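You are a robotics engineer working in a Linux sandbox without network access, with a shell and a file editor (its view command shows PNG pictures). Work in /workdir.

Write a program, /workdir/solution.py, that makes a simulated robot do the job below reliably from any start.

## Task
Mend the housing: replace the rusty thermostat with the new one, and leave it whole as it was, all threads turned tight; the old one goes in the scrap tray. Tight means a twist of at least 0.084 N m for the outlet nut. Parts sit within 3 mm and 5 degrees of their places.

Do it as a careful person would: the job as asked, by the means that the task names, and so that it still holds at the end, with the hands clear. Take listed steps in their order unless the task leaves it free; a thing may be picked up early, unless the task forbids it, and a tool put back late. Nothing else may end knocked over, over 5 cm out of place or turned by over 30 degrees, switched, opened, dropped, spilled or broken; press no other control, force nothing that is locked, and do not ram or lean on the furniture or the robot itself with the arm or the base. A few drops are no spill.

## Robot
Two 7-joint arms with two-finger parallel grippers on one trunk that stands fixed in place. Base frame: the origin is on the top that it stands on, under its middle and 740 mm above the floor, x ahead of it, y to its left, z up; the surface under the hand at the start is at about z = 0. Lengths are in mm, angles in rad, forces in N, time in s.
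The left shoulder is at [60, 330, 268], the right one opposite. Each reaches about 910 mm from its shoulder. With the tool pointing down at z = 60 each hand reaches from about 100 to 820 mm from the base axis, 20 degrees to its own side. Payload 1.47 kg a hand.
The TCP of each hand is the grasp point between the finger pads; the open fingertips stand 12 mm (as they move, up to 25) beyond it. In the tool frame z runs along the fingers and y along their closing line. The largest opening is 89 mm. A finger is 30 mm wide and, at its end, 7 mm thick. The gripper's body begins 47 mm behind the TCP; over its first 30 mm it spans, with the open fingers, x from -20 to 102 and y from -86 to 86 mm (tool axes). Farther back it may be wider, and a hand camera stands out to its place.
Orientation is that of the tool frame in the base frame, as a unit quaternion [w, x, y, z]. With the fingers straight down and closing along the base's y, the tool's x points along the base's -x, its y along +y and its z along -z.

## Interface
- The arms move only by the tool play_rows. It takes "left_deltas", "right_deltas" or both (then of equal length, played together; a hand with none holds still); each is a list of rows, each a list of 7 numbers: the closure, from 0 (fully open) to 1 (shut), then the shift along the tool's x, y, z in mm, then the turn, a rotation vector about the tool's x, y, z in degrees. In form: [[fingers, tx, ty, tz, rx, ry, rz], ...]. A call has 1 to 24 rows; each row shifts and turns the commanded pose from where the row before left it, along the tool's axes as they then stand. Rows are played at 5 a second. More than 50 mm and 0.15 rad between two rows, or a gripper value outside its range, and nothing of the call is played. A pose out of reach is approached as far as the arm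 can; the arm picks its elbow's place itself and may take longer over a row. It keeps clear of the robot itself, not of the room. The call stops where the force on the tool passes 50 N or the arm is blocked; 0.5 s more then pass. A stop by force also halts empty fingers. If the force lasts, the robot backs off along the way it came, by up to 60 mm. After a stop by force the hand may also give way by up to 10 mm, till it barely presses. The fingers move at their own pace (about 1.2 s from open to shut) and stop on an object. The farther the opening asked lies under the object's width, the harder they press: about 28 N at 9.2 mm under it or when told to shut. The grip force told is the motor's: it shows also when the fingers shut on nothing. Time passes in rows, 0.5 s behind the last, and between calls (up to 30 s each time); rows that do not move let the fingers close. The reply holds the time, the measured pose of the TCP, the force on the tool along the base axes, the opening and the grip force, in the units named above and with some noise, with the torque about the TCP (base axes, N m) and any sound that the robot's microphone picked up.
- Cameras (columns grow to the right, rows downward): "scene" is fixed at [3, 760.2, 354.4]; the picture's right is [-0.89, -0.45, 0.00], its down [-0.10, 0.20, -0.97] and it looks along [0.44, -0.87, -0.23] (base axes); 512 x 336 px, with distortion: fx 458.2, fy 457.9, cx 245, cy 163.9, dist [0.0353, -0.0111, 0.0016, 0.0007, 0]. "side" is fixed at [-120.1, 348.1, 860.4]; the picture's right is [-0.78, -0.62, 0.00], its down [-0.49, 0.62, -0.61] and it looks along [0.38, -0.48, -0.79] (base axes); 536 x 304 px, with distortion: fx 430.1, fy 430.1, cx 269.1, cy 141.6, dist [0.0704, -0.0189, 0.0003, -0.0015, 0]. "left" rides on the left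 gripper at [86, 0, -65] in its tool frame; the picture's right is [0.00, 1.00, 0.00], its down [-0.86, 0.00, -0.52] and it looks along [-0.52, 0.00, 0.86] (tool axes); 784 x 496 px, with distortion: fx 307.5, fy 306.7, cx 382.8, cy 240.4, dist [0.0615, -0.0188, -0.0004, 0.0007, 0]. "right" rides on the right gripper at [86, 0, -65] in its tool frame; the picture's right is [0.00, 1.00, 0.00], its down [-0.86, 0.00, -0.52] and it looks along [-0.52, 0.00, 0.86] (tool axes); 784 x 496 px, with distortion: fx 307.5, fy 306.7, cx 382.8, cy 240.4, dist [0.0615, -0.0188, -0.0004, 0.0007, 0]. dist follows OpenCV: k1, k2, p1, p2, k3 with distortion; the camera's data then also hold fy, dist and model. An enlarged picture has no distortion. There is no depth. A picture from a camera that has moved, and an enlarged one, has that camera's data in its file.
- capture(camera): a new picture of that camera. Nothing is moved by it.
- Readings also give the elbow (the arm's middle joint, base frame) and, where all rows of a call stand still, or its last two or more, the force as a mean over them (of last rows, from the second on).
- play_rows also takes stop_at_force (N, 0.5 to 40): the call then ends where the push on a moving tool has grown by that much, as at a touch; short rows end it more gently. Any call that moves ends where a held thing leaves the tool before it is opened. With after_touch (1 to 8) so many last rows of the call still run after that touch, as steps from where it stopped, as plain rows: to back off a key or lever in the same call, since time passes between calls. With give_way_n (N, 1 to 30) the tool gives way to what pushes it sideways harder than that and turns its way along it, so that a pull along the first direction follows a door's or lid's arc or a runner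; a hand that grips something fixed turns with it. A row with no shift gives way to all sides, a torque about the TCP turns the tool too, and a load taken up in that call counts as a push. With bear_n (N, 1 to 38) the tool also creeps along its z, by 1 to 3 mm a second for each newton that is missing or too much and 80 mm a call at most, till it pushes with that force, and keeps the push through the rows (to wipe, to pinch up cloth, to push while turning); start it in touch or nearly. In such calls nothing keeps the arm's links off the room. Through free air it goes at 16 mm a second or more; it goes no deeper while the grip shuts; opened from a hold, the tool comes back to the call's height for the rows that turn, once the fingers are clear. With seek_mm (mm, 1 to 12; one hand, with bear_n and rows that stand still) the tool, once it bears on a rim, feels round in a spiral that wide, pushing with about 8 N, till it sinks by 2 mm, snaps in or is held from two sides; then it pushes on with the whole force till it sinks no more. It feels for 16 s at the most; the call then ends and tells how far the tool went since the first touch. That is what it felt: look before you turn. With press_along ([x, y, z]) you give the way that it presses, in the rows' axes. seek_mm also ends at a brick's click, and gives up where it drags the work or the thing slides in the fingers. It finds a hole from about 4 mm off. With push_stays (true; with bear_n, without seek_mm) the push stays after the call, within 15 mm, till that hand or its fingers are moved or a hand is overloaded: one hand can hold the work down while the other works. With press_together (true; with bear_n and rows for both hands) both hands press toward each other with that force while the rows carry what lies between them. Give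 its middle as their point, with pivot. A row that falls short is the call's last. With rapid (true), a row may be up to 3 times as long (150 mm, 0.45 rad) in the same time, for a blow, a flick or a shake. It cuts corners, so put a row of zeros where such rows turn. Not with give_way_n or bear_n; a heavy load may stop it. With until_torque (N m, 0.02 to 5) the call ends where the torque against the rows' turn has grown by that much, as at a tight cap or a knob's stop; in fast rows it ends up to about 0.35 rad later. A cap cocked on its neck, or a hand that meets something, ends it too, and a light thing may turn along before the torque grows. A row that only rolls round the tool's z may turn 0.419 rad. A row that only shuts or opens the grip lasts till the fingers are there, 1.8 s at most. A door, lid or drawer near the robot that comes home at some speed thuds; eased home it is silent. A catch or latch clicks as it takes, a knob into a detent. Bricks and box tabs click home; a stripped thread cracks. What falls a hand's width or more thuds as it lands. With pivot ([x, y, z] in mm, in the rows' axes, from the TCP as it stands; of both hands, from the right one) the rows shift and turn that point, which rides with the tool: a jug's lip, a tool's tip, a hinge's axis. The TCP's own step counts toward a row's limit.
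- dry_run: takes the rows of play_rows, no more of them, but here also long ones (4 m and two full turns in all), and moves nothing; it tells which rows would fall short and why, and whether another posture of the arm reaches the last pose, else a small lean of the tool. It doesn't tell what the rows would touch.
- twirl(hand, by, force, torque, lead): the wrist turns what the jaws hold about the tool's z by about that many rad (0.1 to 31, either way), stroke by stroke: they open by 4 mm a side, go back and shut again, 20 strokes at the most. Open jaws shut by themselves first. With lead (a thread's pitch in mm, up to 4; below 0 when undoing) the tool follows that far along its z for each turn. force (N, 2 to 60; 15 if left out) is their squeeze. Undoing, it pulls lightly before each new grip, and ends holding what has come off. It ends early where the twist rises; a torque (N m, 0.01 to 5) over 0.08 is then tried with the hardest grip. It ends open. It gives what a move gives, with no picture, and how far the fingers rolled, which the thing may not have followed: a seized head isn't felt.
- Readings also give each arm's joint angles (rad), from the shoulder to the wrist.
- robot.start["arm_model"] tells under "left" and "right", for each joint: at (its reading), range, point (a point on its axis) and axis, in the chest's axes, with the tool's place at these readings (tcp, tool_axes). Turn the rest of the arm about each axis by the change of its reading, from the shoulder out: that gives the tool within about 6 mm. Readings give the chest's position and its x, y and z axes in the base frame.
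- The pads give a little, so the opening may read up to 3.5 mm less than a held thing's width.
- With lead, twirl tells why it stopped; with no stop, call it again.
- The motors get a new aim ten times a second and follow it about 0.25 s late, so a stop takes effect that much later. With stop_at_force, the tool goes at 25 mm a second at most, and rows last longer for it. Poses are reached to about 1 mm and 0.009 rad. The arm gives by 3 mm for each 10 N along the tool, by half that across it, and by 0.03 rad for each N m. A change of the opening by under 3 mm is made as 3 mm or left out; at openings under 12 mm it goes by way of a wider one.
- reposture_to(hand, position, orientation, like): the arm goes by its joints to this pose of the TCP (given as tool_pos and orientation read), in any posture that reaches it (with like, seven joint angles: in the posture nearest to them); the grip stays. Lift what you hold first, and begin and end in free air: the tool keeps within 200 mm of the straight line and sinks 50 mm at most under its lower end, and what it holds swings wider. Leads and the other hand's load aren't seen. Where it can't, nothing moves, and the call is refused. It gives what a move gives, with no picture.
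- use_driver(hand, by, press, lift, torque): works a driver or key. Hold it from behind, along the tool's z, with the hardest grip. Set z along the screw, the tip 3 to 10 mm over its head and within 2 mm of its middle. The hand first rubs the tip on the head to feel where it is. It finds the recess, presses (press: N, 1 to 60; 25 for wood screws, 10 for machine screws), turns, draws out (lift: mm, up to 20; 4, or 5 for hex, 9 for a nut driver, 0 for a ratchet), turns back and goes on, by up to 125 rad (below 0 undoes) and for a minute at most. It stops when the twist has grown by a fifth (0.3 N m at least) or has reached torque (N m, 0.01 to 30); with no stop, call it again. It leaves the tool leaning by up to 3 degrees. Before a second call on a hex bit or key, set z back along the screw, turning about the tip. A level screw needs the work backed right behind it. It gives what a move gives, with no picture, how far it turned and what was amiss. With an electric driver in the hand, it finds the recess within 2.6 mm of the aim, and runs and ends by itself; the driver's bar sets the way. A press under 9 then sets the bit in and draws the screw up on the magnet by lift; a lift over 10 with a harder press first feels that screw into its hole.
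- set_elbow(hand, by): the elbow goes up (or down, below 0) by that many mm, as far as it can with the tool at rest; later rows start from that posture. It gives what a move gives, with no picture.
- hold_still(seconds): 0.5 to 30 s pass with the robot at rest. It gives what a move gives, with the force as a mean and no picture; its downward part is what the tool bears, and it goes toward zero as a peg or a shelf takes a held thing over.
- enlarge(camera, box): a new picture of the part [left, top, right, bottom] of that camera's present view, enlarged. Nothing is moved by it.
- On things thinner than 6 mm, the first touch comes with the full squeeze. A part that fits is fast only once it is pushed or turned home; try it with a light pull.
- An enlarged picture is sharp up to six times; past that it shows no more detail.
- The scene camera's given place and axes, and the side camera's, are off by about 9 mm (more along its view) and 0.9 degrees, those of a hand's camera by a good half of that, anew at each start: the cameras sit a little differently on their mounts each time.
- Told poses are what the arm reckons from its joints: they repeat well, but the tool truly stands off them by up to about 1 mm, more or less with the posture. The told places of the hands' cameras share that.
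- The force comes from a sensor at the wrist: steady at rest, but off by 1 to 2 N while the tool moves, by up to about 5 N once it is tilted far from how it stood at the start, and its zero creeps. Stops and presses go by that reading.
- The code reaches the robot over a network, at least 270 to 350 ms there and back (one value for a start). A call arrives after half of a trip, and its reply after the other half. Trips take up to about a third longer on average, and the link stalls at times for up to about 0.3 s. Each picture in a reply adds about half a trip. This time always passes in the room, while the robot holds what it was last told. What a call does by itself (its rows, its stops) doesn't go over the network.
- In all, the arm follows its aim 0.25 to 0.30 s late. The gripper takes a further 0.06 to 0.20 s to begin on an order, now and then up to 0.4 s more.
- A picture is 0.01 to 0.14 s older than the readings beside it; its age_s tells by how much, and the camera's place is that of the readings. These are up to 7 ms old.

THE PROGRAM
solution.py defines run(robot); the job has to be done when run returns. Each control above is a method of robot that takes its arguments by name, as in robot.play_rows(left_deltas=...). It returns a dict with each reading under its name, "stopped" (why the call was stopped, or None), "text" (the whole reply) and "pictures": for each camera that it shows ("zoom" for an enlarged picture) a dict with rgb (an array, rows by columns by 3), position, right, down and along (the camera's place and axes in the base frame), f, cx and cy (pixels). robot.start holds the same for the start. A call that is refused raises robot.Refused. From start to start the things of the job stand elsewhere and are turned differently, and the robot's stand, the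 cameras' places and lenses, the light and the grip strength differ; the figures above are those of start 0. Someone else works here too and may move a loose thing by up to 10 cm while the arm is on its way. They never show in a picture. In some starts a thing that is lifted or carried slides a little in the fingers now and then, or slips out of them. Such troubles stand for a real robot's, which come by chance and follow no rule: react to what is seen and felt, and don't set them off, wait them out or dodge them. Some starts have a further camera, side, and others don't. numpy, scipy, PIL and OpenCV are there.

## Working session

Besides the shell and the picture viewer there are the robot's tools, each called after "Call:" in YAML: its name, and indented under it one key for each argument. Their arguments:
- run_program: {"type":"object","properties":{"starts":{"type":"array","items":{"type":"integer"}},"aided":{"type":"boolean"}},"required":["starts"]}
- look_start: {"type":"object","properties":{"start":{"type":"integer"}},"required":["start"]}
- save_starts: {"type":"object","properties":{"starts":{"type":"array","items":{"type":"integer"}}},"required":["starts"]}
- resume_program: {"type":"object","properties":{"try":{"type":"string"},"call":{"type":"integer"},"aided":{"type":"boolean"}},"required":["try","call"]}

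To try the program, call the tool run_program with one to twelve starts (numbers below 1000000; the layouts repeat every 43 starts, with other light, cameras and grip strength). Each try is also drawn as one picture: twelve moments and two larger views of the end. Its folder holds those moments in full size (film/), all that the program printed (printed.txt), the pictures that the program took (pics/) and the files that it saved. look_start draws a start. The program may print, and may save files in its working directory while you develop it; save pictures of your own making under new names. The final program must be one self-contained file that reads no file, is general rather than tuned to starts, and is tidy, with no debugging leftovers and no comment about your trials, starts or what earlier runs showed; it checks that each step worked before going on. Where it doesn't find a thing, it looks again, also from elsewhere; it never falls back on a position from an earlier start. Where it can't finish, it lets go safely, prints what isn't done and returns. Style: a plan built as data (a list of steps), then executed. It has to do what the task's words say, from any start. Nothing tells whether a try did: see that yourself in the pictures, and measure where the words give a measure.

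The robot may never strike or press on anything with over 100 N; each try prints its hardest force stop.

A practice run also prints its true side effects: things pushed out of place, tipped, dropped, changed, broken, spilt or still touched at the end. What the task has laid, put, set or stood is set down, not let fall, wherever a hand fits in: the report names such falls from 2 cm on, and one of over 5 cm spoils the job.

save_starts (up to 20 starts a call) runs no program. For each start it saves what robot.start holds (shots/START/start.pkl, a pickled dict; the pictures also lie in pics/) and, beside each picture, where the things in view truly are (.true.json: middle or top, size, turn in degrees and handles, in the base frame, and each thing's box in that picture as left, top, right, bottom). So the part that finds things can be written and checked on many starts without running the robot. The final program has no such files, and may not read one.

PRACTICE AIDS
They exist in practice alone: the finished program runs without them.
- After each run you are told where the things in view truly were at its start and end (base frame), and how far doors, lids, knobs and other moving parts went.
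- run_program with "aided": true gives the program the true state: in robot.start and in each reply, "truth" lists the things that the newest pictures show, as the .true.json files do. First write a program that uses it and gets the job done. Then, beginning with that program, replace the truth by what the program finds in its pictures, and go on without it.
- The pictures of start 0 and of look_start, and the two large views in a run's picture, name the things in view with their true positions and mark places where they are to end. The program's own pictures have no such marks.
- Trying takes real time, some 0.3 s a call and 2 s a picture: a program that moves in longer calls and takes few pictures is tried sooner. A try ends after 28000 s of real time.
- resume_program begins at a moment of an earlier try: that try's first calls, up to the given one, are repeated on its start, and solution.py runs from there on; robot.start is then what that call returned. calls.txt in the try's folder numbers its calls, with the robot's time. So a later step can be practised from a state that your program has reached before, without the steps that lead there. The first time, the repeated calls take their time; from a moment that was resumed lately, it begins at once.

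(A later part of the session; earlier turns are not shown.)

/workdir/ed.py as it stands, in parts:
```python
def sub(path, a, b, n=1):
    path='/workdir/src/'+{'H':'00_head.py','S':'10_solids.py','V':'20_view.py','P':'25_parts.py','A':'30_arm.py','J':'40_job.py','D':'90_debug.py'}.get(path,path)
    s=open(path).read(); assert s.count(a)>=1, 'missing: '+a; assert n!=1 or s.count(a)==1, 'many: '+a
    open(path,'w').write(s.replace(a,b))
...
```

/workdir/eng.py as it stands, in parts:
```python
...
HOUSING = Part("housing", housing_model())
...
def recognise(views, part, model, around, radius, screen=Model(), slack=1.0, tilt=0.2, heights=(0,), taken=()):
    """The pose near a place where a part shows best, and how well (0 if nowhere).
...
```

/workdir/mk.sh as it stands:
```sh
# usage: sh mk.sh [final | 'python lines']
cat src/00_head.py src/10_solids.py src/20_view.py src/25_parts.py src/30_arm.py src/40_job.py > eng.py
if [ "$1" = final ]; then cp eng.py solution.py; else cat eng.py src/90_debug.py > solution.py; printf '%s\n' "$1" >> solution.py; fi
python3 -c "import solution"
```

```bash
cd /workdir; sed -n 1,400p src/40_job.py
```

```text
# ---------------------------------------------------------------- the job

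SEEN = 0.55             # the least share of its edges that a part must show when it is looked for
CONFIRMED = 0.45        # where it is expected
SUSPECTED = 0.3         # and to be worth a closer look
PITCH = 1.25            # of the studs' thread
STROKE = 240.0
TIGHT = 0.084
ON_TABLE = (2, 2, 0.5, 0.2, 0.2, 2)
IN_HAND = (0.6, 0.6, 2.5, 2, 2, 2)
ASIDES = ((0, 0), (0, 0), (0.8, 0), (-0.8, 0), (0, 0.8), (0, -0.8))


def levelled(pose, z=0.0):
    return upright(*pose[:2, 3], z, yaw_of(pose))


def stands(pose):
    return tilt_of(pose) < 7 and pose[2, 3] < 2.5


def alike(pose, other, period):
    """The pose turned by whole periods until it stands most nearly like the other."""
    turned = yaw_of(other) - yaw_of(pose)
    return pose @ upright(0, 0, 0, turned - wrap(turned, period))


def equivalents(part, pose, hold):
    """The tool poses that have a held part at a pose, or at one that looks the same."""
    return [pose @ upright(0, 0, 0, turn) @ inverse(hold) for turn in np.arange(0, 360, part.period)]


def mismatch(part, pose, other):
    """How far a part's holes, or else its middle, lie apart at two poses, along each axis."""
    marks = [(-STUD, 0, 0), (STUD, 0, 0)] if part.period == 360 else [(0, 0, 0)]
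    return np.abs(apply(pose, marks) - apply(other, marks)).max(axis=0)


class Job:
    """What is known of the work, and the steps that change it."""

    def __init__(self, robot):
        self.arms = [Arm(robot, side) for side in ("left", "right")]
        self.arm = None
        self.table = TableMap()
        self.poses = {}                 # where each thing was last seen
        self.scores = {}                # how well it showed while the table was surveyed
        self.seated = {RUSTY, GASKET, OUTLET, *NUTS}
        self.upset = {NEW}              # parts that may lie otherwise than upright
        self.balks = []                 # tool poses that the hand could not get to
        self.held, self.hold = None, None       # the part in the hand and its pose in tool axes
        self.grasped = None             # the grasp that it was taken with

    # ---- seeing

    def pose(self, part):
        if part is self.held:
            return self.arm.pose @ self.hold
        return self.poses[HOUSING] @ part.seat if part in self.seated else self.poses[part]

    def loose(self):
        """The parts that are known to stand on the table."""
        return [part for part in self.poses if part not in (HOUSING, TRAY, self.held, *self.seated)]

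    def assembly(self):
        """The housing with all that sits on it."""
        return HOUSING.model + total(part.model.at(part.seat) for part in self.seated)

    def screen(self, view, *parts):
        """Whatever may stand in front of these parts."""
        models = [p.model.blind().at(self.pose(p)) for p in (HOUSING, *self.seated) if p not in parts]
        if self.held not in (None, *parts):
            models.append(self.held.model.blind().at(view.tool @ self.hold))
        return total(models)

    def follow(self, part, view, guess=None, spread=ON_TABLE):
        """Measure a part that is about where it is expected. Returns its pose, or None."""
        guess = levelled(self.poses[part]) if guess is None else guess
        leads = [OUTLET] if part is HOUSING and OUTLET in self.seated else []
        model = part.model + total(lead.model.at(lead.seat) for lead in leads)
        pose, support = fit(model, guess, [view], spread, self.screen(view, part, *leads), (10, 5, 3, 2, 2))
        if leads:
            pose, _ = fit(part.model, pose, [view], np.divide(spread, 4), self.screen(view, part), (2, 2))
        return pose if support >= CONFIRMED else None

    def follow_housing(self, view):
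        pose = self.follow(HOUSING, view)
        if pose is None:
            raise Setback("the housing is not where it was")
        self.poses[HOUSING] = pose

    def look_alikes(self, part):
        """Poses of the things that a part could be mistaken for, and how far to keep from each."""
        if part in NUTS:
            return [(self.pose(nut), 10) for nut in NUTS if nut is not part and nut is not self.held]
        return [(self.poses[TRAY], 90)] if part in (NEW, RUSTY) and TRAY in self.poses else []

    def spot(self, part, view, around, radius, slack=1.0, least=SEEN):
        """Look for a thing that stands on the table. Returns how well it showed, or 0."""
        model = self.assembly() if part is HOUSING else part.model + part.alone
        screen = self.screen(view, part) if HOUSING in self.poses and part is not HOUSING else Model()
        pose, score = recognise([view], part, model, around, radius, screen, slack, taken=self.look_alikes(part))
        if score < least:
            return 0
        if part is HOUSING and not self.seated & {OUTLET, GASKET}:
            pose = alike(pose, self.poses[HOUSING], 180)
        self.poses[part] = levelled(pose)
        return score

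    def sighting(self, part, views, around, radius):
        """The pose, tipped or raised as it may be, in which pictures show a loose part best, and how well."""
        screen, head_room, best = self.screen(views[0], part), self.head_room(), (None, 0.0)
        heights = range(0, 100, 6) if radius < 250 and len(views) > 1 else [0]
        for index, rest in enumerate(rests(part)):
            form = lying(part, rest)
            pose, score = recognise(views, form, form.model, around, radius, screen, 1.5, 5, heights,
                                    self.look_alikes(part))
            if score - 0.03 * bool(index) > best[1] and self.table.at(head_room, pose[:2, 3]) > 0:
                best = pose @ rest, score
        return best

    def lookouts(self, part):
        """Tool poses to look for a thing from, with the middle and radius of the search."""
        arm, housing = self.arm, self.poses[HOUSING][:3, 3]
        if part in self.poses:
            place = self.poses[part][:3, 3]
            yield self.above(place, TRAVEL_HEIGHT), place, 130
            yield self.above(place, 300, arm.easy_yaw(place)), place, 220
        middle = (housing + arm.shoulder) / 2
        for place in (housing, middle + 0.3 * (housing - middle)):
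            for roll in (-110, 0, 110):
                yield self.above(place, 340, arm.easy_yaw(place) + roll), place, 450

    def locate(self, part):
        """Go over a thing and find it, from elsewhere if need be."""
        for lookout, around, radius in self.lookouts(part):
            self.go(lookout)
            view = self.arm.look()
            if part is not HOUSING and self.spot(part, view, around, radius):
                return view
            pose = self.follow(part, view) if part in self.poses and radius < 300 else None
            if pose is not None:
                self.poses[part] = pose
                return view
            if part is HOUSING and self.spot(part, view, around, radius):
                return view
        raise Setback(f"the {part.name} is nowhere to be seen")

    def search(self, part):
        """Find a loose part however it lies: first from above, then from two places close by."""
        views, self.arm.opening = [], 60
        for lookout, around, radius in self.lookouts(part):
            self.go(lookout)
            views.append(self.arm.look())
            self.table.add(views[-1])
            pose, score = self.sighting(part, views[-2:], around, radius)
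            if score >= SUSPECTED and not (score > 0.7 and stands(pose) and part not in NUTS):
                points = apply(pose, part.model.edges[:, :3])
                pose, score = self.sighting(part, self.close_views(points), points.mean(axis=0), 40)
            if score >= SEEN:
                self.poses[part] = pose
                return
        raise Setback(f"the {part.name} is nowhere to be seen")

    def close_views(self, points):
        """Two pictures of a thing from side by side, as low as the hand safely gets."""
        arm, obstacles, middle, views = self.arm, self.obstacles(), points.mean(axis=0), []
        pairs = [[self.above(apply(upright(*middle, yaw), (30, y, 0)), height, yaw) for y in (-35, 35)]
                 for yaw in range(0, 360, 20) for height in (points[:, 2].max() + 70, 175)]
        for tool in max(pairs, key=lambda pair: min(self.ease(tool, obstacles) - 0.2 * tool[2, 3] for tool in pair)):
            if not views:
                self.go(tool)
            elif arm.feel(tool, 12, step=10):
                raise Balk(tool, "the hand met something while it looked")
            views.append(arm.look())
        return views

    def follow_hold(self, view):
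        """Measure how the held part sits in the hand; it may have slid down."""
        self.check_hold()
        part, known, screen = self.held, view.tool @ self.hold, self.screen(view, self.held)
        fits = [fit(part.model, shifted(known, dz=-slide), [view], IN_HAND, screen, (6, 4, 3, 2, 2))
                for slide in (0, 6, 12)]
        pose, support = max(fits, key=lambda result: result[1] - 0.007 * abs(result[0][2, 3] - known[2, 3]))
        if support >= (CONFIRMED if pose[2, 3] < known[2, 3] + 3 else 0.7) and mismatch(part, pose, known).max() > 0.5:
            self.hold = inverse(view.tool) @ pose

    def check_hold(self):
        if self.held and self.arm.width < self.grasped.width - 5:
            part, self.poses[self.held] = self.held, levelled(self.pose(self.held))
            self.held = None
            self.upset.add(part)
            raise Setback(f"the {part.name} has slipped out of the fingers")

    # ---- moving about

    def above(self, place, height, yaw=None):
        """A tool pose over a place, or as near it as the arm reaches."""
        arm = self.arm
        if yaw is None:
            roll = wrap(yaw_of(arm.pose) - arm.easy_yaw(place))
            yaw = arm.easy_yaw(place) + np.clip(roll, -130, 130)
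        way = np.subtract(place[:2], arm.shoulder[:2])
        limit = math.sqrt(680 ** 2 - (height + 225 - arm.shoulder[2]) ** 2)
        return pointing_down((*arm.shoulder[:2] + unit(way) * np.clip(length(way), 170, limit), height), yaw)

    def off_robot(self):
        """The cells of the table that are clear of the robot's own feet."""
        feet = [arm.shoulder for arm in self.arms] + [np.array([20.0, 0.0])]
        return np.min([self.table.distance(foot) for foot in feet], axis=0) > 100

    def head_room(self):
        """For each cell of the table, how far it is from anything that may be tall."""
        table = self.table
        free = table.bare | table.low | (table.distance(self.poses[HOUSING][:3, 3]) < 100)
        return table.room(free & self.off_robot())

    def obstacles(self):
        """For each kind of thing in the hand's way, how far each cell is from it, and its height."""
        table, outlet_on = self.table, OUTLET in self.seated
        found = [(self.head_room(), 300), (table.room(table.bare), 32), (np.zeros(table.SHAPE), 0),
                 (table.distance(self.poses[HOUSING][:3, 3]) - 60, 138 if outlet_on else STUD_TOP)]
        if OUTLET in self.loose():
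            found.append((table.distance(self.poses[OUTLET][:3, 3]) - 60, 75))
        return [(np.maximum(distance, 0), height) for distance, height in found]

    def go(self, goal):
        """Travel to a pose: with a load slowly and just over the housing, and high up past anything tall."""
        arm, height = self.arm, TRAVEL_HEIGHT
        if self.held:
            drop = max(tool[2, 3] - self.held.model.bottom(tool @ self.hold) for tool in (arm.pose, goal))
            height = drop + (148 if OUTLET in self.seated else 122)
        way = np.linspace(arm.pose[:2, 3], goal[:2, 3], 20)
        if length(way[-1] - way[0]) > 60 and self.table.at(self.head_room(), way).min() < 25:
            far = np.linalg.norm(way - arm.shoulder[:2], axis=1).max()
            height = np.clip(math.sqrt(max(695 ** 2 - far ** 2, 0)) + arm.shoulder[2] - 225, TRAVEL_HEIGHT, 345)
        try:
            arm.travel(goal, height, 20 if self.held else 45)
        finally:
            self.check_hold()

    def ease(self, tool, obstacles):
        """How comfortable a tool pose is for the arm, and how clear the hand keeps of things."""
        arm, shape, roll = self.arm, hand(30), abs(self.arm.roll(tool))
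        balls = np.r_[np.c_[apply(tool, shape[:, :3]), shape[:, 3]], [[*arm.shoulder + arm.wrist(tool)[0], 65]]]
        gaps = np.min([np.hypot(self.table.at(distance, balls[:, :2]), np.maximum(balls[:, 2] - height, 0))
                       for distance, height in obstacles], axis=0) - balls[:, 3]
        balked = sum(50 * (tool[:3, :3] * balk[:3, :3]).sum(axis=0).clip(0).prod()
                     for balk in self.balks if apart(tool, balk) < 70)
        return (np.minimum(gaps, 30).sum() + 3 * np.minimum(gaps, 0).sum() - balked
                - 0.1 * roll - 5 * max(0, roll - EASY_ROLL) - 500 * max(0, 0.5 - arm.flexed(tool))
                - 500 * (not arm.reaches(shifted(tool, dz=45))))

    def clear(self, tool, opening, part, pose):
        """Whether the hand keeps off the known things on its way to a grasp."""
        things = [(other, self.pose(other)) for other in (HOUSING, *self.seated, *self.poses) if other is not part]
        points = np.concatenate([apply(at, thing.model.edges[::2, :3]) for thing, at in [(part, pose), *things]])
        points, balls = points[np.linalg.norm(points - tool[:3, 3], axis=1) < 280], hand(opening)
        for distance in (0, 15, 30, 45, 70):
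            local = apply(inverse(backed(tool, distance)), points)
            if (fingers(opening).gap(local) < 0
                    or (np.linalg.norm(local[:, None] - balls[:, :3], axis=2) < balls[:, 3]).any()):
                return False
        return True

    def easiest(self, part, pose, hold):
        """Of the equivalent tool poses, the easiest."""
        obstacles = self.obstacles()
        return max(equivalents(part, pose, hold), key=lambda tool: self.ease(tool, obstacles))

    def nearest(self, part, pose, hold):
        """Of the same poses, the one that needs the least turn of the hand."""
        return alike(pose, self.arm.pose @ hold, part.period) @ inverse(hold)

    def clear_view(self, part, pose, hold):
        """Of the same poses, the one whose camera stands farthest from the outlet's pipe."""
        pipe = self.poses[HOUSING] @ upright(0, 90, 0)
        tools = [tool for tool in equivalents(part, pose, hold) if abs(self.arm.roll(tool)) < EASY_ROLL]
        return max(tools, key=lambda tool: apart(tool @ CAMERA, pipe))

    def free_spot(self, part):
        """A place on the bare table where a part can be set down and fetched again; big parts choose first."""
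        table = self.table
        away, reach = table.distance(self.poses[HOUSING][:3, 3]), table.distance(self.arm.shoulder)
        room = np.min([distance for distance, height in self.obstacles() if height > 50], axis=0)
        free = table.bare & self.off_robot() & (away > 88)
        for other in self.loose():
            free &= table.distance(self.poses[other][:3, 3]) > other.radius
        for claimant in [big for big in (OUTLET, GASKET) if big in self.seated or big is part] + [part]:
            spare = table.room(free) - claimant.radius
            score = (2 * np.minimum(spare, 25) + 4 * np.minimum(spare, 0) + np.minimum(room, 90) - 0.15 * away
                     - 500 * ((reach < 220) | (reach > 620)))
            spot = table.cells[np.unravel_index(np.argmax(score), score.shape)]
            free &= table.distance(spot) > claimant.radius
            if claimant is part:
                return spot

    def places(self, spot, hold, rest=np.eye(4)):
        """The poses in which a held thing may be set down in a rest at a spot, the easiest first."""
        obstacles, now = self.obstacles(), yaw_of(self.arm.pose)

        def merit(place):
            tool = place @ inverse(hold)
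            return self.ease(tool, obstacles) - 0.1 * abs(wrap(yaw_of(tool) - now))

        start = now - yaw_of(rest @ inverse(hold))
        return sorted((upright(*spot, 0, start + turn) @ rest for turn in range(-180, 180, 15)), key=merit, reverse=True)

    def put_away(self):
        """Set the held part down on the bare table, tipped as it is."""
        part, pose = self.held, self.pose(self.held)
        rest = np.eye(4) if tilt_of(pose) < 10 else grounded(part, shifted(pose, *-pose[:3, 3]))
        places = self.places(self.free_spot(part), self.hold, rest)
        self.set_down(next((place for place in places if self.arm.can(place @ inverse(self.hold))), places[0]))

    # ---- handling

    def grasp(self, part, grasp=None, choose=None):
        """Find a part and shut the fingers on it."""
        arm, seated, grasp = self.arm, part in self.seated, grasp or part.grasp
        if not seated:
            self.stand_up(part)
        hold, arm.opening = inverse(grasp.tool), grasp.opening
        view = self.locate(HOUSING if seated else part)
        pose = self.measure(part, view) if seated else self.poses[part]
        self.go(backed((choose or self.easiest)(part, pose, hold), grasp.hover))
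        view = arm.look()
        if seated:
            self.follow_housing(view)
        self.close_on(part, grasp, self.nearest(part, self.measure(part, view, pose), hold))

    def close_on(self, part, grasp, tool):
        """Feel down to a grasp and shut the fingers; for a flat part they go down on the table."""
        arm, sunk = self.arm, max(0, -lowest(tool, grasp.width))
        arm.move(backed(tool, grasp.hover - 8))
        if arm.feel(tool, 5) and arm.pose[2, 3] > tool[2, 3] + sunk + 2.5:
            raise Balk(tool, f"the fingers met something on the way to the {part.name}")
        self.grasped, self.hold = grasp, inverse(arm.pose) @ tool @ inverse(grasp.tool)
        if sunk > 2:
            arm.move(shifted(arm.pose, dz=-1))
        arm.grip(0)
        if abs(arm.width - grasp.width) > 3.5:
            raise Setback(f"the fingers have not got the {part.name}")

    def stand_up(self, part):
        """See to it that a loose part stands upright on the table, where the hand can get at it."""
        for _ in range(6):
            if part not in self.upset:
                return
            self.search(part)
            if stands(self.poses[part]) and all(apart(self.poses[part], balk) > 70 for balk in self.balks):
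                self.poses[part] = levelled(self.poses[part])
                self.upset.discard(part)
            else:
                self.turn_over(part)
        raise Setback(f"the {part.name} won't stand")

    def turn_over(self, part):
        """Pinch a part where it can be had, and set it down in the open, upright or nearer to that."""
        arm = self.arm
        grasp, place = self.best_move(part)
        arm.opening = grasp.opening
        self.go(backed(self.poses[part] @ grasp.tool, grasp.hover))
        view = arm.look()
        pose, support = fit(part.model, self.poses[part], [view], (1, 1, 0.5, 1, 1, 2), self.screen(view, part),
                            (5, 3, 2, 2))
        if support < SUSPECTED:
            raise Setback(f"the {part.name} is not where it was")
        self.close_on(part, grasp, pose @ grasp.tool)
        self.lift(part, 25)
        self.set_down(place)

    def best_move(self, part):
        """A grasp and a pose to let go in that bring a part as far toward upright as the arm can."""
        pose, obstacles, spot, moves = self.poses[part], self.obstacles(), self.free_spot(part), []

        def strain(tool, pose, opening):
            spare = lowest(tool, opening) - part.model.bottom(pose)
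            if spare < -1.5 or lean_of(tool) > 70:
                return math.inf
            return 0.01 * lean_of(tool) ** 2 + 60 * abs(tool[2, 1]) - 4 * min(spare, 2)

        for grasp, firmness in grasps(part):
            cost = strain(pose @ grasp.tool, pose, grasp.opening) - 2 * firmness
            if cost == math.inf:
                continue
            cost -= self.ease(pose @ grasp.tool, obstacles)
            for rest, sway in itertools.product(rests(part), (0, part.sway / 2, part.sway)):
                if tilt_of(rest) < tilt_of(pose) + 15:
                    easing = pose_of(turn=sway * unit(swing((rest @ grasp.tool)[:3, 2], DOWN)))
                    release = grounded(part, easing @ rest)
                    short = 0 if stands(rest) else 120 + tilt_of(rest)
                    moves.append((cost + strain(release @ grasp.tool, release, grasp.opening) + 0.6 * sway + short,
                                  grasp, release))
        blocked = set()
        for cost, grasp, release in sorted(moves, key=lambda move: move[0]):
            if cost == math.inf or grasp in blocked:
                continue
            tool = pose @ grasp.tool
            if not (self.clear(tool, grasp.opening, part, pose) and self.arm.can(backed(tool, grasp.hover), tool)):
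```

```bash
cd /workdir; sed -n 400,780p src/40_job.py
```

```text
            if not (self.clear(tool, grasp.opening, part, pose) and self.arm.can(backed(tool, grasp.hover), tool)):
                blocked.add(grasp)
                continue
            for place in self.places(spot, inverse(grasp.tool), release)[:3]:
                if self.clear(place @ grasp.tool, grasp.opening, part, place) and self.arm.can(tool, place @ grasp.tool):
                    return grasp, place
        raise Setback(f"the hand can't get at the {part.name}")

    def measure(self, part, view, guess=None):
        """The pose of a part that stands on the table or sits on the housing; a nut may be anywhere on its stud."""
        place, on_stud = self.pose(part), part in NUTS and part in self.seated
        if part not in self.seated:
            place = levelled(place, self.poses[HOUSING][2, 3])
        start = upright(*place[:3, 3], yaw_of(place if guess is None else guess))
        guesses = [start @ upright(0, 0, z, turn) for z in ((0, 4, 8) if on_stud else [0])
                   for turn in ((0, 20, 40) if part in NUTS else [0])]
        spread = (2, 2, 0.5, 0.2, 0.2, 5)
        if part in self.seated:
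            spread = (0.3, 0.3, 2, 0.2, 0.2, 8) if on_stud else (1, 1, 1, 0.2, 0.2, 5)
        screen = self.screen(view, part)
        pose, support = max((fit(part.model, guess, [view], spread, screen, (8, 5, 3, 2, 2)) for guess in guesses),
                            key=lambda result: result[1])
        if support < CONFIRMED:
            raise Setback(f"the {part.name} is not where it was")
        if on_stud:
            return upright(*place[:2, 3], max(place[2, 3], pose[2, 3]), yaw_of(pose))
        return levelled(pose, place[2, 3])

    def lift(self, part, height):
        """Draw the gripped part straight up, gently."""
        self.held, self.balks = part, []
        self.seated.discard(part)
        stuck = self.arm.feel(shifted(self.arm.pose, dz=height), 12)
        self.check_hold()
        if stuck:
            raise Setback(f"the {part.name} sticks")

    def set_down(self, place):
        """Lower the held part to a pose until it touches, and let go."""
        arm, part = self.arm, self.held
        self.go(shifted(place, dz=45) @ inverse(self.hold))
        self.follow_hold(arm.look())
        tool = place @ inverse(self.hold)
        arm.move(shifted(tool, dz=42))
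        touched = arm.feel(shifted(tool, dz=14), 4) or arm.feel(shifted(tool, dz=-8), 3.5, step=2)
        self.check_hold()
        if touched and arm.pose[2, 3] > tool[2, 3] + max(0, -lowest(tool, self.grasped.width)) + 8:
            self.table.bare &= self.table.distance(place[:3, 3]) > 50
            raise Setback(f"something is in the way of the {part.name}")
        self.let_go(place)

    def let_go(self, place):
        self.poses[self.held], self.held = place, None
        self.back_off()

    def back_off(self):
        self.arm.grip(self.grasped.opening)
        self.arm.move(backed(self.arm.pose, self.grasped.hover), step=20)

    def line_up(self, height, aside):
        """Bring the held part exactly over its seat by sight. Returns the tool's pose at the seat."""
        arm, part = self.arm, self.held
        for count in range(4):
            seat = levelled(self.poses[HOUSING], self.poses[HOUSING][2, 3]) @ part.seat
            tool = shifted(self.nearest(part, seat, self.hold), *aside)
            goal = shifted(tool, dz=height)
            if count == 3 or (mismatch(part, goal @ self.hold, self.pose(part)) < (0.35, 0.35, 1)).all():
                break
            arm.move(goal, step=15)
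            view = arm.look()
            self.follow_hold(view)
            self.follow_housing(view)
        return tool

    def insert(self, depth, choose=None):
        """Lower the held part onto the housing until it is at most that far over its seat."""
        arm, part = self.arm, self.held
        tool = (choose or self.easiest)(part, self.poses[HOUSING] @ part.seat, self.hold)
        self.go(shifted(tool, dz=(148 if OUTLET in self.seated else 116) - part.seat[2, 3]))
        view = arm.look()
        self.follow_hold(view)
        self.follow_housing(view)
        for aside in ASIDES:
            tool = self.line_up(part.entry + 4, aside)
            arm.feel(shifted(tool, dz=depth - 4), 4, step=2)
            if part in NUTS and arm.pose[2, 3] - tool[2, 3] >= depth:
                arm.seek()
            self.check_hold()
            if arm.pose[2, 3] - tool[2, 3] < depth:
                return
            arm.move(shifted(arm.pose, dz=tool[2, 3] + part.entry + 7 - arm.pose[2, 3]), step=4)
        raise Setback(f"the {part.name} does not go onto its seat")

    def regrip(self, sweep):
        """Rows that let go of a nut, turn the hand by a sweep and take the nut again."""
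        arm, count = self.arm, math.ceil(abs(sweep) / 24)
        arm.opening = 21
        rows = [arm.row()] + [arm.row(turn=(0, 0, -sweep / count))] * count
        arm.opening = 0
        return rows + [arm.row()]

    def stroke(self, sweep, step=24.0, pitch=PITCH):
        """Rows that turn the held nut along its thread; below 0 is clockwise from above."""
        count = round(abs(sweep) / step)
        rises = np.diff(np.round(np.linspace(0, pitch * sweep / 360, count + 1), 1))
        return [self.arm.row((0, 0, -rise), (0, 0, -sweep / count)) for rise in rises]

    def start_of_stroke(self, sweep):
        """A chooser of the grasp on a nut that leaves the wrist room for a stroke."""
        return lambda *grasp: min(equivalents(*grasp), key=lambda tool: abs(self.arm.roll(tool) + sweep / 2))

    # ---- the steps

    def find_housing(self):
        for x, pitch in ((370, 20), (460, 0), (400, 40)):
            for arm in self.arms:
                arm.travel(pointing_down((x, arm.sign * 150, 380), arm.sign * 15, pitch), 340)
                self.survey(arm.look())
            if HOUSING in self.poses:
                return
        raise Setback("the housing is nowhere to be seen")

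    def survey(self, view):
        """Note the bare table in a picture, and the things that it shows better than any before."""
        self.table.add(view)
        for part in (TRAY, NEW) if self.arm else (HOUSING, TRAY, NEW):
            best = self.scores.get(part, SEEN)
            score = self.spot(part, view, (450, 0), 480, slack=3, least=best)
            if score:
                self.scores[part] = score
        if NEW in self.poses and TRAY in self.poses and apart(self.poses[NEW], self.poses[TRAY]) < 90:
            del self.poses[NEW], self.scores[NEW]

    def choose_arm(self):
        """The nearer arm on the side of the gasket's tab works; the other waits out of the way."""
        def cost(arm):
            x, y, _ = apply(inverse(self.poses[HOUSING]), arm.shoulder)
            return y > 0, math.hypot(x, y)
        self.arm, idle = sorted(self.arms, key=cost)
        position = idle.shoulder + (430, -20 * idle.sign, 230)
        idle.move(pointing_down(position, idle.easy_yaw(position) - idle.sign * 135))

    def calibrate(self):
        """Find how the camera truly sits on the hand, from views of the housing all round."""
        arm, model, told, seen = self.arm, self.assembly(), [], []
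        arm.mount = np.eye(4)
        for roll in (-120, 0, 120):
            place = self.poses[HOUSING][:3, 3]
            arm.travel(pointing_down((*place[:2], 215), arm.easy_yaw(place) + arm.sign * roll), 340)
            view = arm.look()
            pose, score = recognise(view, HOUSING, model, place, 130, slack=3)
            if score < SEEN:
                self.locate(HOUSING)
                raise Setback("the housing is not where it was")
            pose, _ = fit(model, pose, [view], (2, 2, 3, 0.7, 0.7, 1), reaches=(6, 3, 2, 2, 2))
            self.poses[HOUSING] = levelled(pose)
            told.append(view.pose)
            seen.append(inverse(view.pose) @ pose)
            self.survey(view)

        def misfit(x):
            marks, twist = oblong(70, -100, 100, -100, 100), CAMERA[2, :3] @ x[6:]
            return np.append([apply(camera @ pose_of(x[3:6], x[6:]) @ housing, marks)
                              - apply(upright(x[0], x[1], 0, x[2]), marks) for camera, housing in zip(told, seen)], twist)

        housing = self.poses[HOUSING]
        result = least_squares(misfit, [*housing[:2, 3], yaw_of(housing)] + [0] * 6)
        if np.abs(result.fun).max() > 1.2:
            raise Setback("the views of the housing disagree")
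        arm.mount = pose_of(result.x[3:6], result.x[6:])
        self.poses[HOUSING] = upright(*result.x[:2], 0, result.x[2])

    def unscrew(self, part):
        arm = self.arm
        if part in self.seated:
            self.grasp(part, choose=self.start_of_stroke(STROKE))
            for count in range(16):
                arm.play((self.regrip(-STROKE) if count else []) + self.stroke(STROKE))
                if count >= 9:
                    before = arm.pose
                    if not arm.feel(shifted(before, dz=7), 3.5, step=1.5):
                        break
                    arm.move(before)
            else:
                raise Setback(f"the {part.name} does not come off")
            self.lift(part, 10)
        self.lay_aside(part)

    def lay_aside(self, part):
        if part in self.seated:
            self.grasp(part)
            self.lift(part, part.entry + 6)
        if part is self.held:
            self.put_away()
        self.stand_up(part)
        self.locate(part)

    def lift_off_gasket(self, part):
        """The gasket tends to cling: it is given time to peel off while the studs still guide it."""
        if part in self.seated:
            self.grasp(part)
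            for rise, looks in ((12, 8), (14, 20)):
                self.lift(part, rise)
                for _ in range(looks):
                    self.arm.wait(8)
                    if self.gasket_lies(self.arm.look(False)):
                        break
            self.lift(part, 14)
        self.lay_aside(part)

    def gasket_lies(self, view):
        self.follow_housing(view)
        seat = self.pose(GASKET)
        _, support = fit(GASKET.model, seat, [view], (1, 1, 0.3, 0.3, 0.3, 1), self.screen(view, GASKET), (5, 3, 2, 2))
        return support > 0.73

    def tray_place(self, hold):
        """Where in the tray a thermostat that is held like this can be set, or None."""
        arm, tray, grasp = self.arm, levelled(self.poses[TRAY]), inverse(hold)
        towards = apply(inverse(tray), arm.shoulder)[:2]
        for limit in (15, 25, 34):
            x, y, _ = apply(tray, (*np.clip(towards, -limit, limit), 0))
            place = upright(x, y, 4, arm.easy_yaw((x, y)) - yaw_of(grasp))
            if all(arm.reaches(shifted(place, dz=dz) @ grasp) for dz in (0, 45)):
                return place
        return None

    def scrapped(self, view):
        """Whether a picture shows a thermostat's worth of rust within the tray."""
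        grid = [(x, y, 24) for x in range(-60, 61, 4) for y in range(-60, 61, 4)]
        return RUSTY not in self.seated and view.has("rust", apply(self.poses[TRAY], grid)).mean() > 0.1

    def scrap(self, part):
        if self.scrapped(self.locate(TRAY)):
            return
        choices = [leaning_grasp(pitch) for pitch in (0, 15, 25, 35, 42, 48)]
        self.grasp(part, next((g for g in choices if self.tray_place(inverse(g.tool)) is not None), choices[-1]))
        self.lift(part, 42 if part in self.seated else 15)
        place = self.tray_place(self.hold)
        if place is None:
            raise Setback("the scrap tray is out of reach")
        self.go(shifted(place, dz=45) @ inverse(self.hold))
        if self.follow(TRAY, self.arm.look()) is None:
            raise Setback("the scrap tray is not where it was")
        self.set_down(place)
        if not self.scrapped(self.arm.look()):
            raise Setback(f"the {part.name} is not in the scrap tray")

    def put_on(self, part, depth=1.5):
        """Fetch a part and set it on the housing, at most depth over its seat."""
        self.grasp(part)
        view = self.arm.look(free=False)
        self.poses[part] = view.tool @ self.hold
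        self.hold = inverse(view.tool) @ alike(self.measure(part, view), self.poses[part], part.period)
        self.lift(part, 15)
        self.insert(depth, self.clear_view if part in NUTS else None)
        self.let_go(self.poses[HOUSING] @ part.seat)
        self.seated.add(part)
        view = self.arm.look()
        self.follow_housing(view)
        self.measure(part, view)

    def screw_on(self, part):
        arm = self.arm
        if part not in self.seated:
            self.put_on(part, 10.5)
        self.grasp(part, choose=self.start_of_stroke(-STROKE))
        home, floor = yaw_of(arm.pose), (self.pose(part) @ part.grasp.tool)[2, 3] + 1
        for _ in range(16):
            back = 60 * round(((home - yaw_of(arm.pose) + 30) % 360 - 30) / 60)
            if back:
                arm.play(self.regrip(back))
            height = arm.pose[2, 3] - floor
            rows = self.stroke(-STROKE, 24 if height > 2.5 else 10, PITCH if height > 0 else 0)
            if arm.play(rows, until_torque=0.1) and self.tighten() > 1.25 * TIGHT:
                break
        else:
            raise Setback(f"the {part.name} does not get tight")
        self.back_off()
        view = arm.look()
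        self.follow_housing(view)
        if self.measure(part, view)[2, 3] > self.pose(part)[2, 3] + 3:
            self.unscrew(part)
            raise Setback(f"the {part.name} has jammed above its seat")

    def tighten(self):
        """Turn the held nut on by small steps until it is well tight, or its corners spread the jaws.

        A light push keeps the housing from turning along. Returns the twist that the nut has taken."""
        arm, twists, twist = self.arm, [], 0.0
        arm.play([arm.row((0, 0, 1.5))])
        while len(twists) < 3 or (len(twists) < 16 and twist < 2 * TIGHT and arm.width < 14.1):
            arm.play(self.stroke(-3, 3))
            twists.append(arm.reading("wrist_torque")[2])
            twist = max(twist, sum(twists[-3:]) / 3)
        arm.play([arm.row((0, 0, -1.5))])
        print("twists", np.round(twists, 3))
        return twist

    def free_hand(self):
        """Get the hand clear of the work, and set down whatever it holds."""
        arm = self.arm
        if self.held is None:
            arm.grip(max(arm.opening, min(arm.width + 12, FULL_OPENING)))
        if arm.pose[2, 3] < 170:
            arm.feel(arm.raised(backed(arm.pose, 20), min(arm.pose[2, 3] + 60, 190)), 12)
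        self.check_hold()
        if self.held:
            self.put_away()

    def withdraw(self):
        if self.arm:
            self.free_hand()
            self.arm.move(self.arm.raised(self.arm.pose, 260))

    def recover(self, setback, *parts):
        """After a setback: empty the hand, see where the housing is, and trust the step's part no longer."""
        if isinstance(setback, Balk):
            self.balks.append(setback.tool)
        self.upset.update(part for part in parts if part not in self.seated)
        if self.arm:
            self.free_hand()
            self.arm.unwind(self.above(self.arm.pose[:3, 3], 300))
            self.locate(HOUSING)


def leaning_grasp(pitch):
    """A grasp on a thermostat's bridge with the fingers leaning, their lower corner just clear of it."""
    slope = max(math.tan(math.radians(pitch)), 1e-6)
    middle = (min(30 * math.cos(math.radians(pitch)), 10 / slope) - 10 * slope) / 2
    return dataclasses.replace(RUSTY.grasp, tool=pointing_down((middle, 0, 31.3), 0, pitch) @ pose_of((15, 0, -25)))


PLAN = [
    ("find the housing", Job.find_housing),
    ("choose the arm", Job.choose_arm),
    ("calibrate the hand camera", Job.calibrate),
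    ("find the new thermostat and stand it up", Job.stand_up, NEW),
    ("take off the first nut", Job.unscrew, NUTS[0]),
    ("take off the second nut", Job.unscrew, NUTS[1]),
    ("take off the outlet", Job.lift_off_gasket, OUTLET),
    ("take off the gasket", Job.lay_aside, GASKET),
    ("put the rusty thermostat in the scrap tray", Job.scrap, RUSTY),
    ("seat the new thermostat", Job.put_on, NEW),
    ("put the gasket back", Job.put_on, GASKET),
    ("put the outlet back", Job.put_on, OUTLET),
    ("screw on the first nut", Job.screw_on, NUTS[0]),
    ("screw on the second nut", Job.screw_on, NUTS[1]),
    ("check that the first nut is still tight", Job.screw_on, NUTS[0]),
    ("take the hand away", Job.withdraw),
]


def attempt(job, title, action, *parts):
    setback = None
    for _ in range(8):
        try:
            if setback:
                job.recover(setback, *parts)
            action(job, *parts)
            print("done:", title)
            return True
        except Setback as trouble:
            setback = trouble
            print(f"setback ({title}): {setback}")
    return False


def run(robot):
    job = Job(robot)
    for index, step in enumerate(PLAN):
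        if not attempt(job, *step):
            attempt(job, *PLAN[-1])
            print("NOT DONE:", "; ".join(title for title, *_ in PLAN[index:-1] or PLAN[-1:]))
            return
```

```bash
cd /workdir; cat src/90_debug.py; cat dv.py; cat t22.py; cat x1.py; cat lc.sh lg.sh; cat ed.py
```

```text
# ================================================================ development harness
import pickle, os, sys, time, traceback, inspect
np.set_printoptions(suppress=True, precision=2, linewidth=200)
_ALL = {p.name: p for p in (HOUSING, TRAY, *NUTS, OUTLET, GASKET, RUSTY, NEW)}
_S = dict(calls=0, t=0.0, pics=0, truth=[])
def _f(p): return f"[{p[0,3]:.1f} {p[1,3]:.1f} {p[2,3]:.1f} y{yaw_of(p):.1f} t{min(tilt_of(p),180-tilt_of(p)) if tilt_of(p)>150 else tilt_of(p):.1f}]"
class _Rob:
    def __init__(s, r): s._r = r; s.start = r.start; s.Refused = r.Refused
    def __getattr__(s, n):
        f = getattr(s._r, n)
        def g(**k):
            _S['calls'] += 1
            rep = f(**k)
            if n == 'dry_run': print('       dry', len(list(k.values())[0]), rep['text'][:150].replace('\n', ' '))
            elif n not in ('play_rows', 'capture', 'hold_still'): print(f"{rep.get('time', 0):6.1f} #{_S['calls']} {n} {k} ->", {q: rep.get(f"{k.get('hand')}_{q}") for q in ('tool_pos', 'elbow', 'wrist_torque', 'gripper_width')}, *[l[:300] for l in rep['text'].split('\n') if not l.startswith(('left_', 'right_', 'chest', 'time'))])
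            _S['t'] = rep.get('time', _S['t']); _S['truth'] = rep.get('truth', _S['truth']); _S['last'] = rep
            return rep
        return g
def _who(n=2):
    return '<'.join(fr.function for fr in inspect.stack(0)[1:8] if not fr.function.startswith('_') and fr.function not in ('attempt','run','<genexpr>','<listcomp>'))[:40]
_play = Arm.play
def _dplay(self, rows, **o):
    r = _play(self, rows, **o)
    ex = [l[:130] for l in _S['last']['text'].split('\n') if not l.startswith(('left_', 'right_', 'chest', 'time', 'hardest')) and 'joints allow' not in l]
    print(f"{_S['t']:6.1f} #{_S['calls']} {self.side[0]} {_who():28s} {_f(self.pose)} told-cmd {self.told()[:3,3]-self.command[:3,3]} F {self.reading('wrist_force')} Tz {self.reading('wrist_torque')[2]} w {self.width} q3,7 {math.degrees(self.reading('joint angles')[2]):.0f} {math.degrees(self.reading('joint angles')[6]):.0f}", *ex)
    return r
Arm.play = _dplay
_look = Arm.look
def _dlook(self, free=True):
    v = _look(self, free); _S['pics'] += 1; v.n = _S['calls']
    pic = dict(_S['last']['pictures'][self.side]); pic['rgb'] = cv2.imencode('.png', np.asarray(pic['rgb']))[1]
    pickle.dump(dict(pic=pic, pose=v.pose, tool=v.tool, w=self.width, truth=_S['truth']), open(f"v{v.n}.pkl", 'wb'))
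    print(f"       #{v.n} look err {self.error}", ' '.join(f"<{t['name']} {t['centre']} {t['yaw']} {t['tilt']}>" for t in _S['truth'] if 'centre' in t and not any(k in t['name'] for k in ('leaflet', 'board', 'tray'))))
    return v
Arm.look = _dlook
_fit = fit; _FITS = []
def fit(model, pose, views, spread, screen=Model(), reaches=(14, 6, 3, 2, 2)):
    p, s = _fit(model, pose, views, spread, screen, reaches)
    if len(reaches) > 3:
        name = next((k for k, q in _ALL.items() if q.model is model), 'model')
        print(f"           fit {name} {_f(p)} sup {s:.2f} moved {p[:3,3]-pose[:3,3]}")
        _FITS.append((views[0].n, name, p, s, pose))
    return p, s
def _state(job):
    enc = lambda d: {k.name: v for k, v in d.items()}
    st = {k: v for k, v in job.__dict__.items() if k not in ('arms', 'arm', 'table', 'poses', 'scores', 'seated', 'held', 'upset')}
    return dict(rest=st, arms=[{k: v for k, v in a.__dict__.items() if k != 'robot'} for a in job.arms], arm=job.arm and job.arm.side,
                table=job.table.__dict__, poses=enc(job.poses), scores=enc(job.scores), seated=[p.name for p in job.seated], held=job.held and job.held.name, calls=_S['calls'], upset=[p.name for p in job.upset])
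def _restore(robot, path):
    st = pickle.load(open(path, 'rb')); job = Job.__new__(Job); job.__dict__.update(st['rest'])
    job.arms = []
    for d in st['arms']:
        a = Arm.__new__(Arm); a.__dict__.update(d); a.robot = robot; job.arms.append(a)
    job.arm = next((a for a in job.arms if a.side == st['arm']), None)
    job.table = TableMap(); job.table.__dict__.update(st['table'])
    job.poses = {_ALL[k]: v for k, v in st['poses'].items()}; job.scores = {_ALL[k]: v for k, v in st['scores'].items()}
    job.seated = {_ALL[k] for k in st['seated']}; job.held = _ALL.get(st['held']); _S['calls'] = st['calls']
    job.upset = {_ALL[k] for k in st.get('upset', [])}; job.__dict__.setdefault('balks', []); job.__dict__.setdefault('grasped', None)
    return job
_fh = Job.follow_hold
def _dfh(self, view):
    h = self.hold; _fh(self, view); d = inverse(h) @ self.hold
    if length(d[:3, 3]) > 2 or length(turn_of(d)) > 3: print('SLIDE', self.held.name, d[:3, 3], turn_of(d))
Job.follow_hold = _dfh
_attempt = attempt
def attempt(job, *step):
    i = [s[0] for s in PLAN].index(step[0])
    pickle.dump(_state(job), open(f'state{i}.pkl', 'wb'))
    print(f"=== STEP {i} {step[0]} after call {_S['calls']} t {_S['t']} cpu {time.process_time():.0f}")
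    if i >= _STOP:
        if _EXPERIMENT: _EXPERIMENT(job)
        raise KeyboardInterrupt
    r = _attempt(job, *step)
    if i == 2: print('MOUNT', job.arm.mount[:3, 3], turn_of(job.arm.mount), _f(job.poses[HOUSING]), {k.name: (_f(job.poses[k]), round(v, 2)) for k, v in job.scores.items()})
    return r
_run = run
def run(robot):
    global Job
    robot = _Rob(robot); out = sys.stdout; sys.stdout = open('log.txt', 'w', buffering=1)
    try:
        if _RESUME:
            job = _restore(robot, _RESUME[0]); _S['job'] = job
            if _EXPERIMENT: _EXPERIMENT(job)
            else:
                for step in PLAN[_RESUME[1]:]:
                    if not attempt(job, *step): print('NOT DONE'); break
        else: _run(robot)
    except KeyboardInterrupt: print('STOPPED HERE', _S['calls'])
    except Exception: traceback.print_exc(file=sys.stdout)
    pickle.dump(_FITS, open('fits.pkl', 'wb')); print('END', _S['t'], _S['calls'], 'pics', _S['pics'], 'cpu', time.process_time())
    sys.stdout = out; L = open('log.txt').read().split('\n')
    print('\n'.join([l[:120] for l in L if l.startswith(('setback', 'NOT DONE', 'END', 'STOPPED', 'SLIDE')) or 'Error' in l][-5:]))
def _drop(job, speed=(0, 0, 0)):
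    """Let the held thing fall while the hand moves at that speed (mm a row, base axes)."""
    arm = job.arm; local = np.array(speed, float) @ arm.command[:3, :3]; rows = [arm.row(local)] * 2
    arm.opening = min(job.grasped.width + 14, FULL_OPENING); rows += [arm.row(local)] * 3 + [arm.row()] * 2
    arm.play(rows); arm.grip(0)
def _tr(job, key):
    v = job.arm.look(); return v, [(t['centre'], t['yaw'], t['tilt'], t['size']) for t in _S['truth'] if key in t['name'] and 'centre' in t]
_STOP = 99; _RESUME = None; _EXPERIMENT = None
from eng import *
import pickle
def campose(pic):
    T=np.eye(4); R=np.c_[pic['right'],pic['down'],pic['along']]; u,s,vt=np.linalg.svd(R); T[:3,:3]=u@vt; T[:3,3]=pic['position']; return T
CAM=np.eye(4); CAM[:3,:3]=np.c_[[0,1,0],[-.8565,0,-.5162],[-.5162,0,.8565]]; CAM[:3,3]=[86,0,-65]
def load(run,name,w=88.8):
    d=pickle.load(open(f'/workdir/runs/{run}/{name}.pkl','rb')); pic=d['pic']; T=campose(pic); st=d['st']; h=d.get('h')
    if h:
        w=st[h+'_gripper_width']; q=st[h+'_orientation']; tool=np.eye(4); tool[:3,:3]=Rotation.from_quat([*q[1:],q[0]]).as_matrix(); tool[:3,3]=st[h+'_tool_pos']
    else: tool=T@inverse(CAM)
    v=View(pic,T,fingers(w).at(tool)); v.told=T; v.tool=tool; v.truth=st.get('truth',[]); v.name=run+'/'+name; v.w=w
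    return v
def draw(v,items,scale=2,box=None,screen=Model(),pad=30):
    L=[Lines(v,m,p,2,screen) for m,p in items]
    px=np.concatenate([l.pixels for l in L])
    if box is None:
        if len(px)==0: box=[0,0,784,496]
        else:
            lo=np.maximum(px.min(0)-pad,0).astype(int); hi=np.minimum(px.max(0)+pad,v.size).astype(int); box=[*lo,*hi]
    x0,y0,x1,y1=box; scale=min(784/(x1-x0),600/(y1-y0))
    im=(255*(v.rgb[y0:y1,x0:x1]/255.)**0.75).astype(np.uint8)
    im=cv2.resize(im,None,fx=scale,fy=scale,interpolation=cv2.INTER_CUBIC)
    for l in L:
        if not len(l.pixels): continue
        o,c=l.matches()
        for p,oo,cc in zip(l.pixels,o,c):
            q=((p-[x0,y0]+0.5)*scale-0.5)*16
            cv2.circle(im,(int(q[0]),int(q[1])),16,(0,255,0) if cc>0.5 and abs(oo)<0.8 else (255,0,0),-1,cv2.LINE_AA,4)
    out=np.zeros((600,784,3),np.uint8); im=im[:600,:784]; out[:im.shape[0],:im.shape[1]]=im
    cv2.putText(out,getattr(v,'name',''),(5,18),0,0.6,(255,255,0),1)
    return out
def sheet(ims,nc=2,name='/tmp/o.png'):
    ims=list(ims)
    while len(ims)%nc: ims.append(ims[0]*0)
    im=np.vstack([np.hstack(ims[i:i+nc]) for i in range(0,len(ims),nc)])
    if im.shape[1]>1600: im=cv2.resize(im,None,fx=1600/im.shape[1],fy=1600/im.shape[1],interpolation=cv2.INTER_AREA)
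    cv2.imwrite(name,im[...,::-1])
def V(run,n):
    d=pickle.load(open(f'/workdir/runs/{run}/v{n}.pkl','rb')); pic=dict(d['pic']); pic['rgb']=cv2.imdecode(pic['rgb'],1)
    v=View(pic,d['pose'],fingers(d['w']).at(d['tool']),d['tool']); v.truth=d['truth']; v.name=f'{run}/{n}'; v.w=d["w"]; v.n=n; return v
def F(run): return pickle.load(open(f'/workdir/runs/{run}/fits.pkl','rb'))
def f(p): return f"[{p[0,3]:.1f} {p[1,3]:.1f} {p[2,3]:.1f} y{yaw_of(p):.1f} t{tilt_of(p):.1f}]"
np.set_printoptions(suppress=True, precision=2, linewidth=200)
from dv import *
import time
for p in (NUTS[0],NEW,OUTLET,GASKET):
    t=time.time(); print(p.name,len(grasps(p)),round(time.time()-t,1),[round(tilt_of(r)) for r in rests(p)])
def job_of(run,i):
    import solution as s
    class R: start=None
    j=s._restore(R,f'runs/{run}/state{i}.pkl'); return s,j
for run,i,name,ns,around in (('033_start55',6,'outlet',(107,111),(502,-54)),('033_start53',11,'outlet',(216,218),(500,-120)),('033_start73',10,'gasket',(197,199),(185,-120)),('033_start31',3,'new thermostat',(14,),(261,100)),('033_start31',3,'new thermostat',(16,19),(261,100))):
    s,j=job_of(run,i); part=s._ALL[name]; j.seated.discard(part)
    vs=[V(run,n) for n in ns]
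    for views in ([vs[0]],vs):
        t=time.time(); import io,contextlib
        with contextlib.redirect_stdout(io.StringIO()): pose,sc=j.sighting(part,views,around,220)
        print(run,len(views),f(pose) if pose is not None else None,round(sc,2),round(time.time()-t,1),[(t['centre'],t['tilt']) for t in vs[0].truth if t['name'].endswith(name)])
    globals().setdefault('ims',[]).append(draw(vs[-1],[(part.model,pose)]))
sheet(ims[:3]+ims[4:])
def _EXPERIMENT(job):
    rnd = np.random.default_rng(3); out = sys.__stdout__; part = OUTLET
    job.put_on(NEW) if 0 else None
    for h, sp in ((100, 0), (205, 0), (205, 0), (205, 10), (205, 20), (205, 30), (205, 40)):
        for k in range(3):
            try: job.grasp(part); break
            except Setback as e: print('setback', e, file=out); job.free_hand()
        else: return
        job.lift(part, 15)
        job.go(job.above((330, -150), 205)); job.arm.move(shifted(job.arm.pose, dz=h - 205)); p0 = job.pose(part)[:3, 3]
        _drop(job, unit(np.array([1., 0.1, 0])) * sp * 0.5); job.poses[part] = levelled(job.pose(part)); job.held = None
        job.arm.move(job.arm.raised(job.arm.pose, 260)); v, t = _tr(job, 'water'); print(h, sp, p0, v.n, t, file=out)
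        if t and t[0][2] > 10: break
# usage: sh lc.sh run start from to keep-regex  -> compact log; keep-regex = truth names to keep
sh lg.sh $1 $2 $3 $4 | grep -v set_elbow | K="${5:-zzz}" python3 -c "
import sys,re,os
for l in sys.stdin:
    l=l.rstrip()
    l=re.sub(r'<([a-z]+ [a-z]+) (\[[^>]*)>',lambda m:'<'+m.group(1).split()[-1]+m.group(2).replace('.0','').replace(',','')+'>' if re.search(os.environ['K'],m.group(1)) else '',l)
    l=re.sub(r' Tz \S+| q3,7 \S+ \S+|look err \[[^]]*\]| moved .*|stopped in row.*','',l)
    l=re.sub(r'^ *([\d.]+ #\d+) \w ([a-z_]+(<[a-z_]+)?)\S*',r'\1 \2',l); l=re.sub(' +',' ',l)
    sys.stdout.write(l.replace(' sup ',' ').replace(' fit ',' | ') if l.startswith(' fit') else '\n'+l[:150])
"
echo
# usage: sh lg.sh run start [from-step [to-step]]
awk -v a="${3:-0}" -v b="${4:-99}" '/^=== STEP/{s=$3} s>=a && s<=b' runs/$1_start$2/log.txt | sed -e 's/ \(left\|right\) joints allow.*//' -e 's/told-cmd \[[^]]*\] //' -e 's/move<travel<go/go/' 
def sub(path, a, b, n=1):
    path='/workdir/src/'+{'H':'00_head.py','S':'10_solids.py','V':'20_view.py','P':'25_parts.py','A':'30_arm.py','J':'40_job.py','D':'90_debug.py'}.get(path,path)
    s=open(path).read(); assert s.count(a)>=1, 'missing: '+a; assert n!=1 or s.count(a)==1, 'many: '+a
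    open(path,'w').write(s.replace(a,b))
def between(path, a, b, new):
    path='/workdir/src/'+{'H':'00_head.py','S':'10_solids.py','V':'20_view.py','P':'25_parts.py','A':'30_arm.py','J':'40_job.py','D':'90_debug.py'}.get(path,path)
    s=open(path).read(); assert s.count(a)==1, 'start: '+a; i=s.index(a); j=s.index(b,i+len(a)) if b else len(s)
    open(path,'w').write(s[:i]+new+s[j:])
```

```bash
cd /workdir; cat > e3.py <<'E'
from ed import *
sub('J','recognise(view, HOUSING','recognise([view], HOUSING')
sub('J','lift_off_gasket','peel_off',2)
sub('D',"for k, v in st['poses'].items()}","for k, v in st['poses'].items() if k in _ALL}")
sub('D',"for k, v in st['scores'].items()}","for k, v in st['scores'].items() if k in _ALL}")
E
python3 e3.py; sh mk.sh ''; python3 -m pyflakes eng.py 2>&1 | head; time python3 t22.py; nproc
```

```text
python3.13: No module named pyflakes
first nut 1080 0.2 [0, 90, 180]
new thermostat 2892 1.1 [0, 64, 64, 64, 64, 143, 180]
outlet 2027 7.6 [0, 52, 120, 141, 120, 141]
gasket 154 0.2 [0]
033_start55 1 [513.3 -177.6 51.7 y172.6 t141.2] 0.87 2.6 [([533.0, -200.0, 26.0], 141)]
033_start55 2 [513.2 -177.4 52.2 y172.7 t141.2] 0.85 11.8 [([533.0, -200.0, 26.0], 141)]
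033_start53 1 [523.7 -141.9 28.1 y104.6 t51.5] 0.89 3.8 [([487.0, -152.0, 38.0], 51)]
033_start53 2 [523.8 -141.9 28.2 y104.4 t51.7] 0.9 9.8 [([487.0, -152.0, 38.0], 51)]
033_start73 1 [265.7 -101.2 -7.5 y94.6 t7.2] 0.55 0.3 [([273.0, -100.0, 14.0], 16)]
033_start73 2 [261.2 -102.4 10.9 y97.0 t15.5] 0.88 1.0 [([273.0, -100.0, 14.0], 16)]
033_start31 1 [244.4 92.8 8.5 y-16.8 t63.2] 0.78 12.5 [([263.0, 97.0, 22.0], 64)]
033_start31 1 [244.4 92.8 8.5 y-16.8 t63.2] 0.78 12.0 [([263.0, 97.0, 22.0], 64)]
033_start31 1 [244.4 93.3 8.6 y-19.2 t63.1] 0.77 10.9 [([263.0, 97.0, 22.0], 64)]
033_start31 2 [245.0 91.3 13.1 y-44.7 t63.8] 0.81 22.7 [([263.0, 97.0, 22.0], 64)]
2
real	1m38.359s
user	2m39.136s
sys	0m0.235s
```

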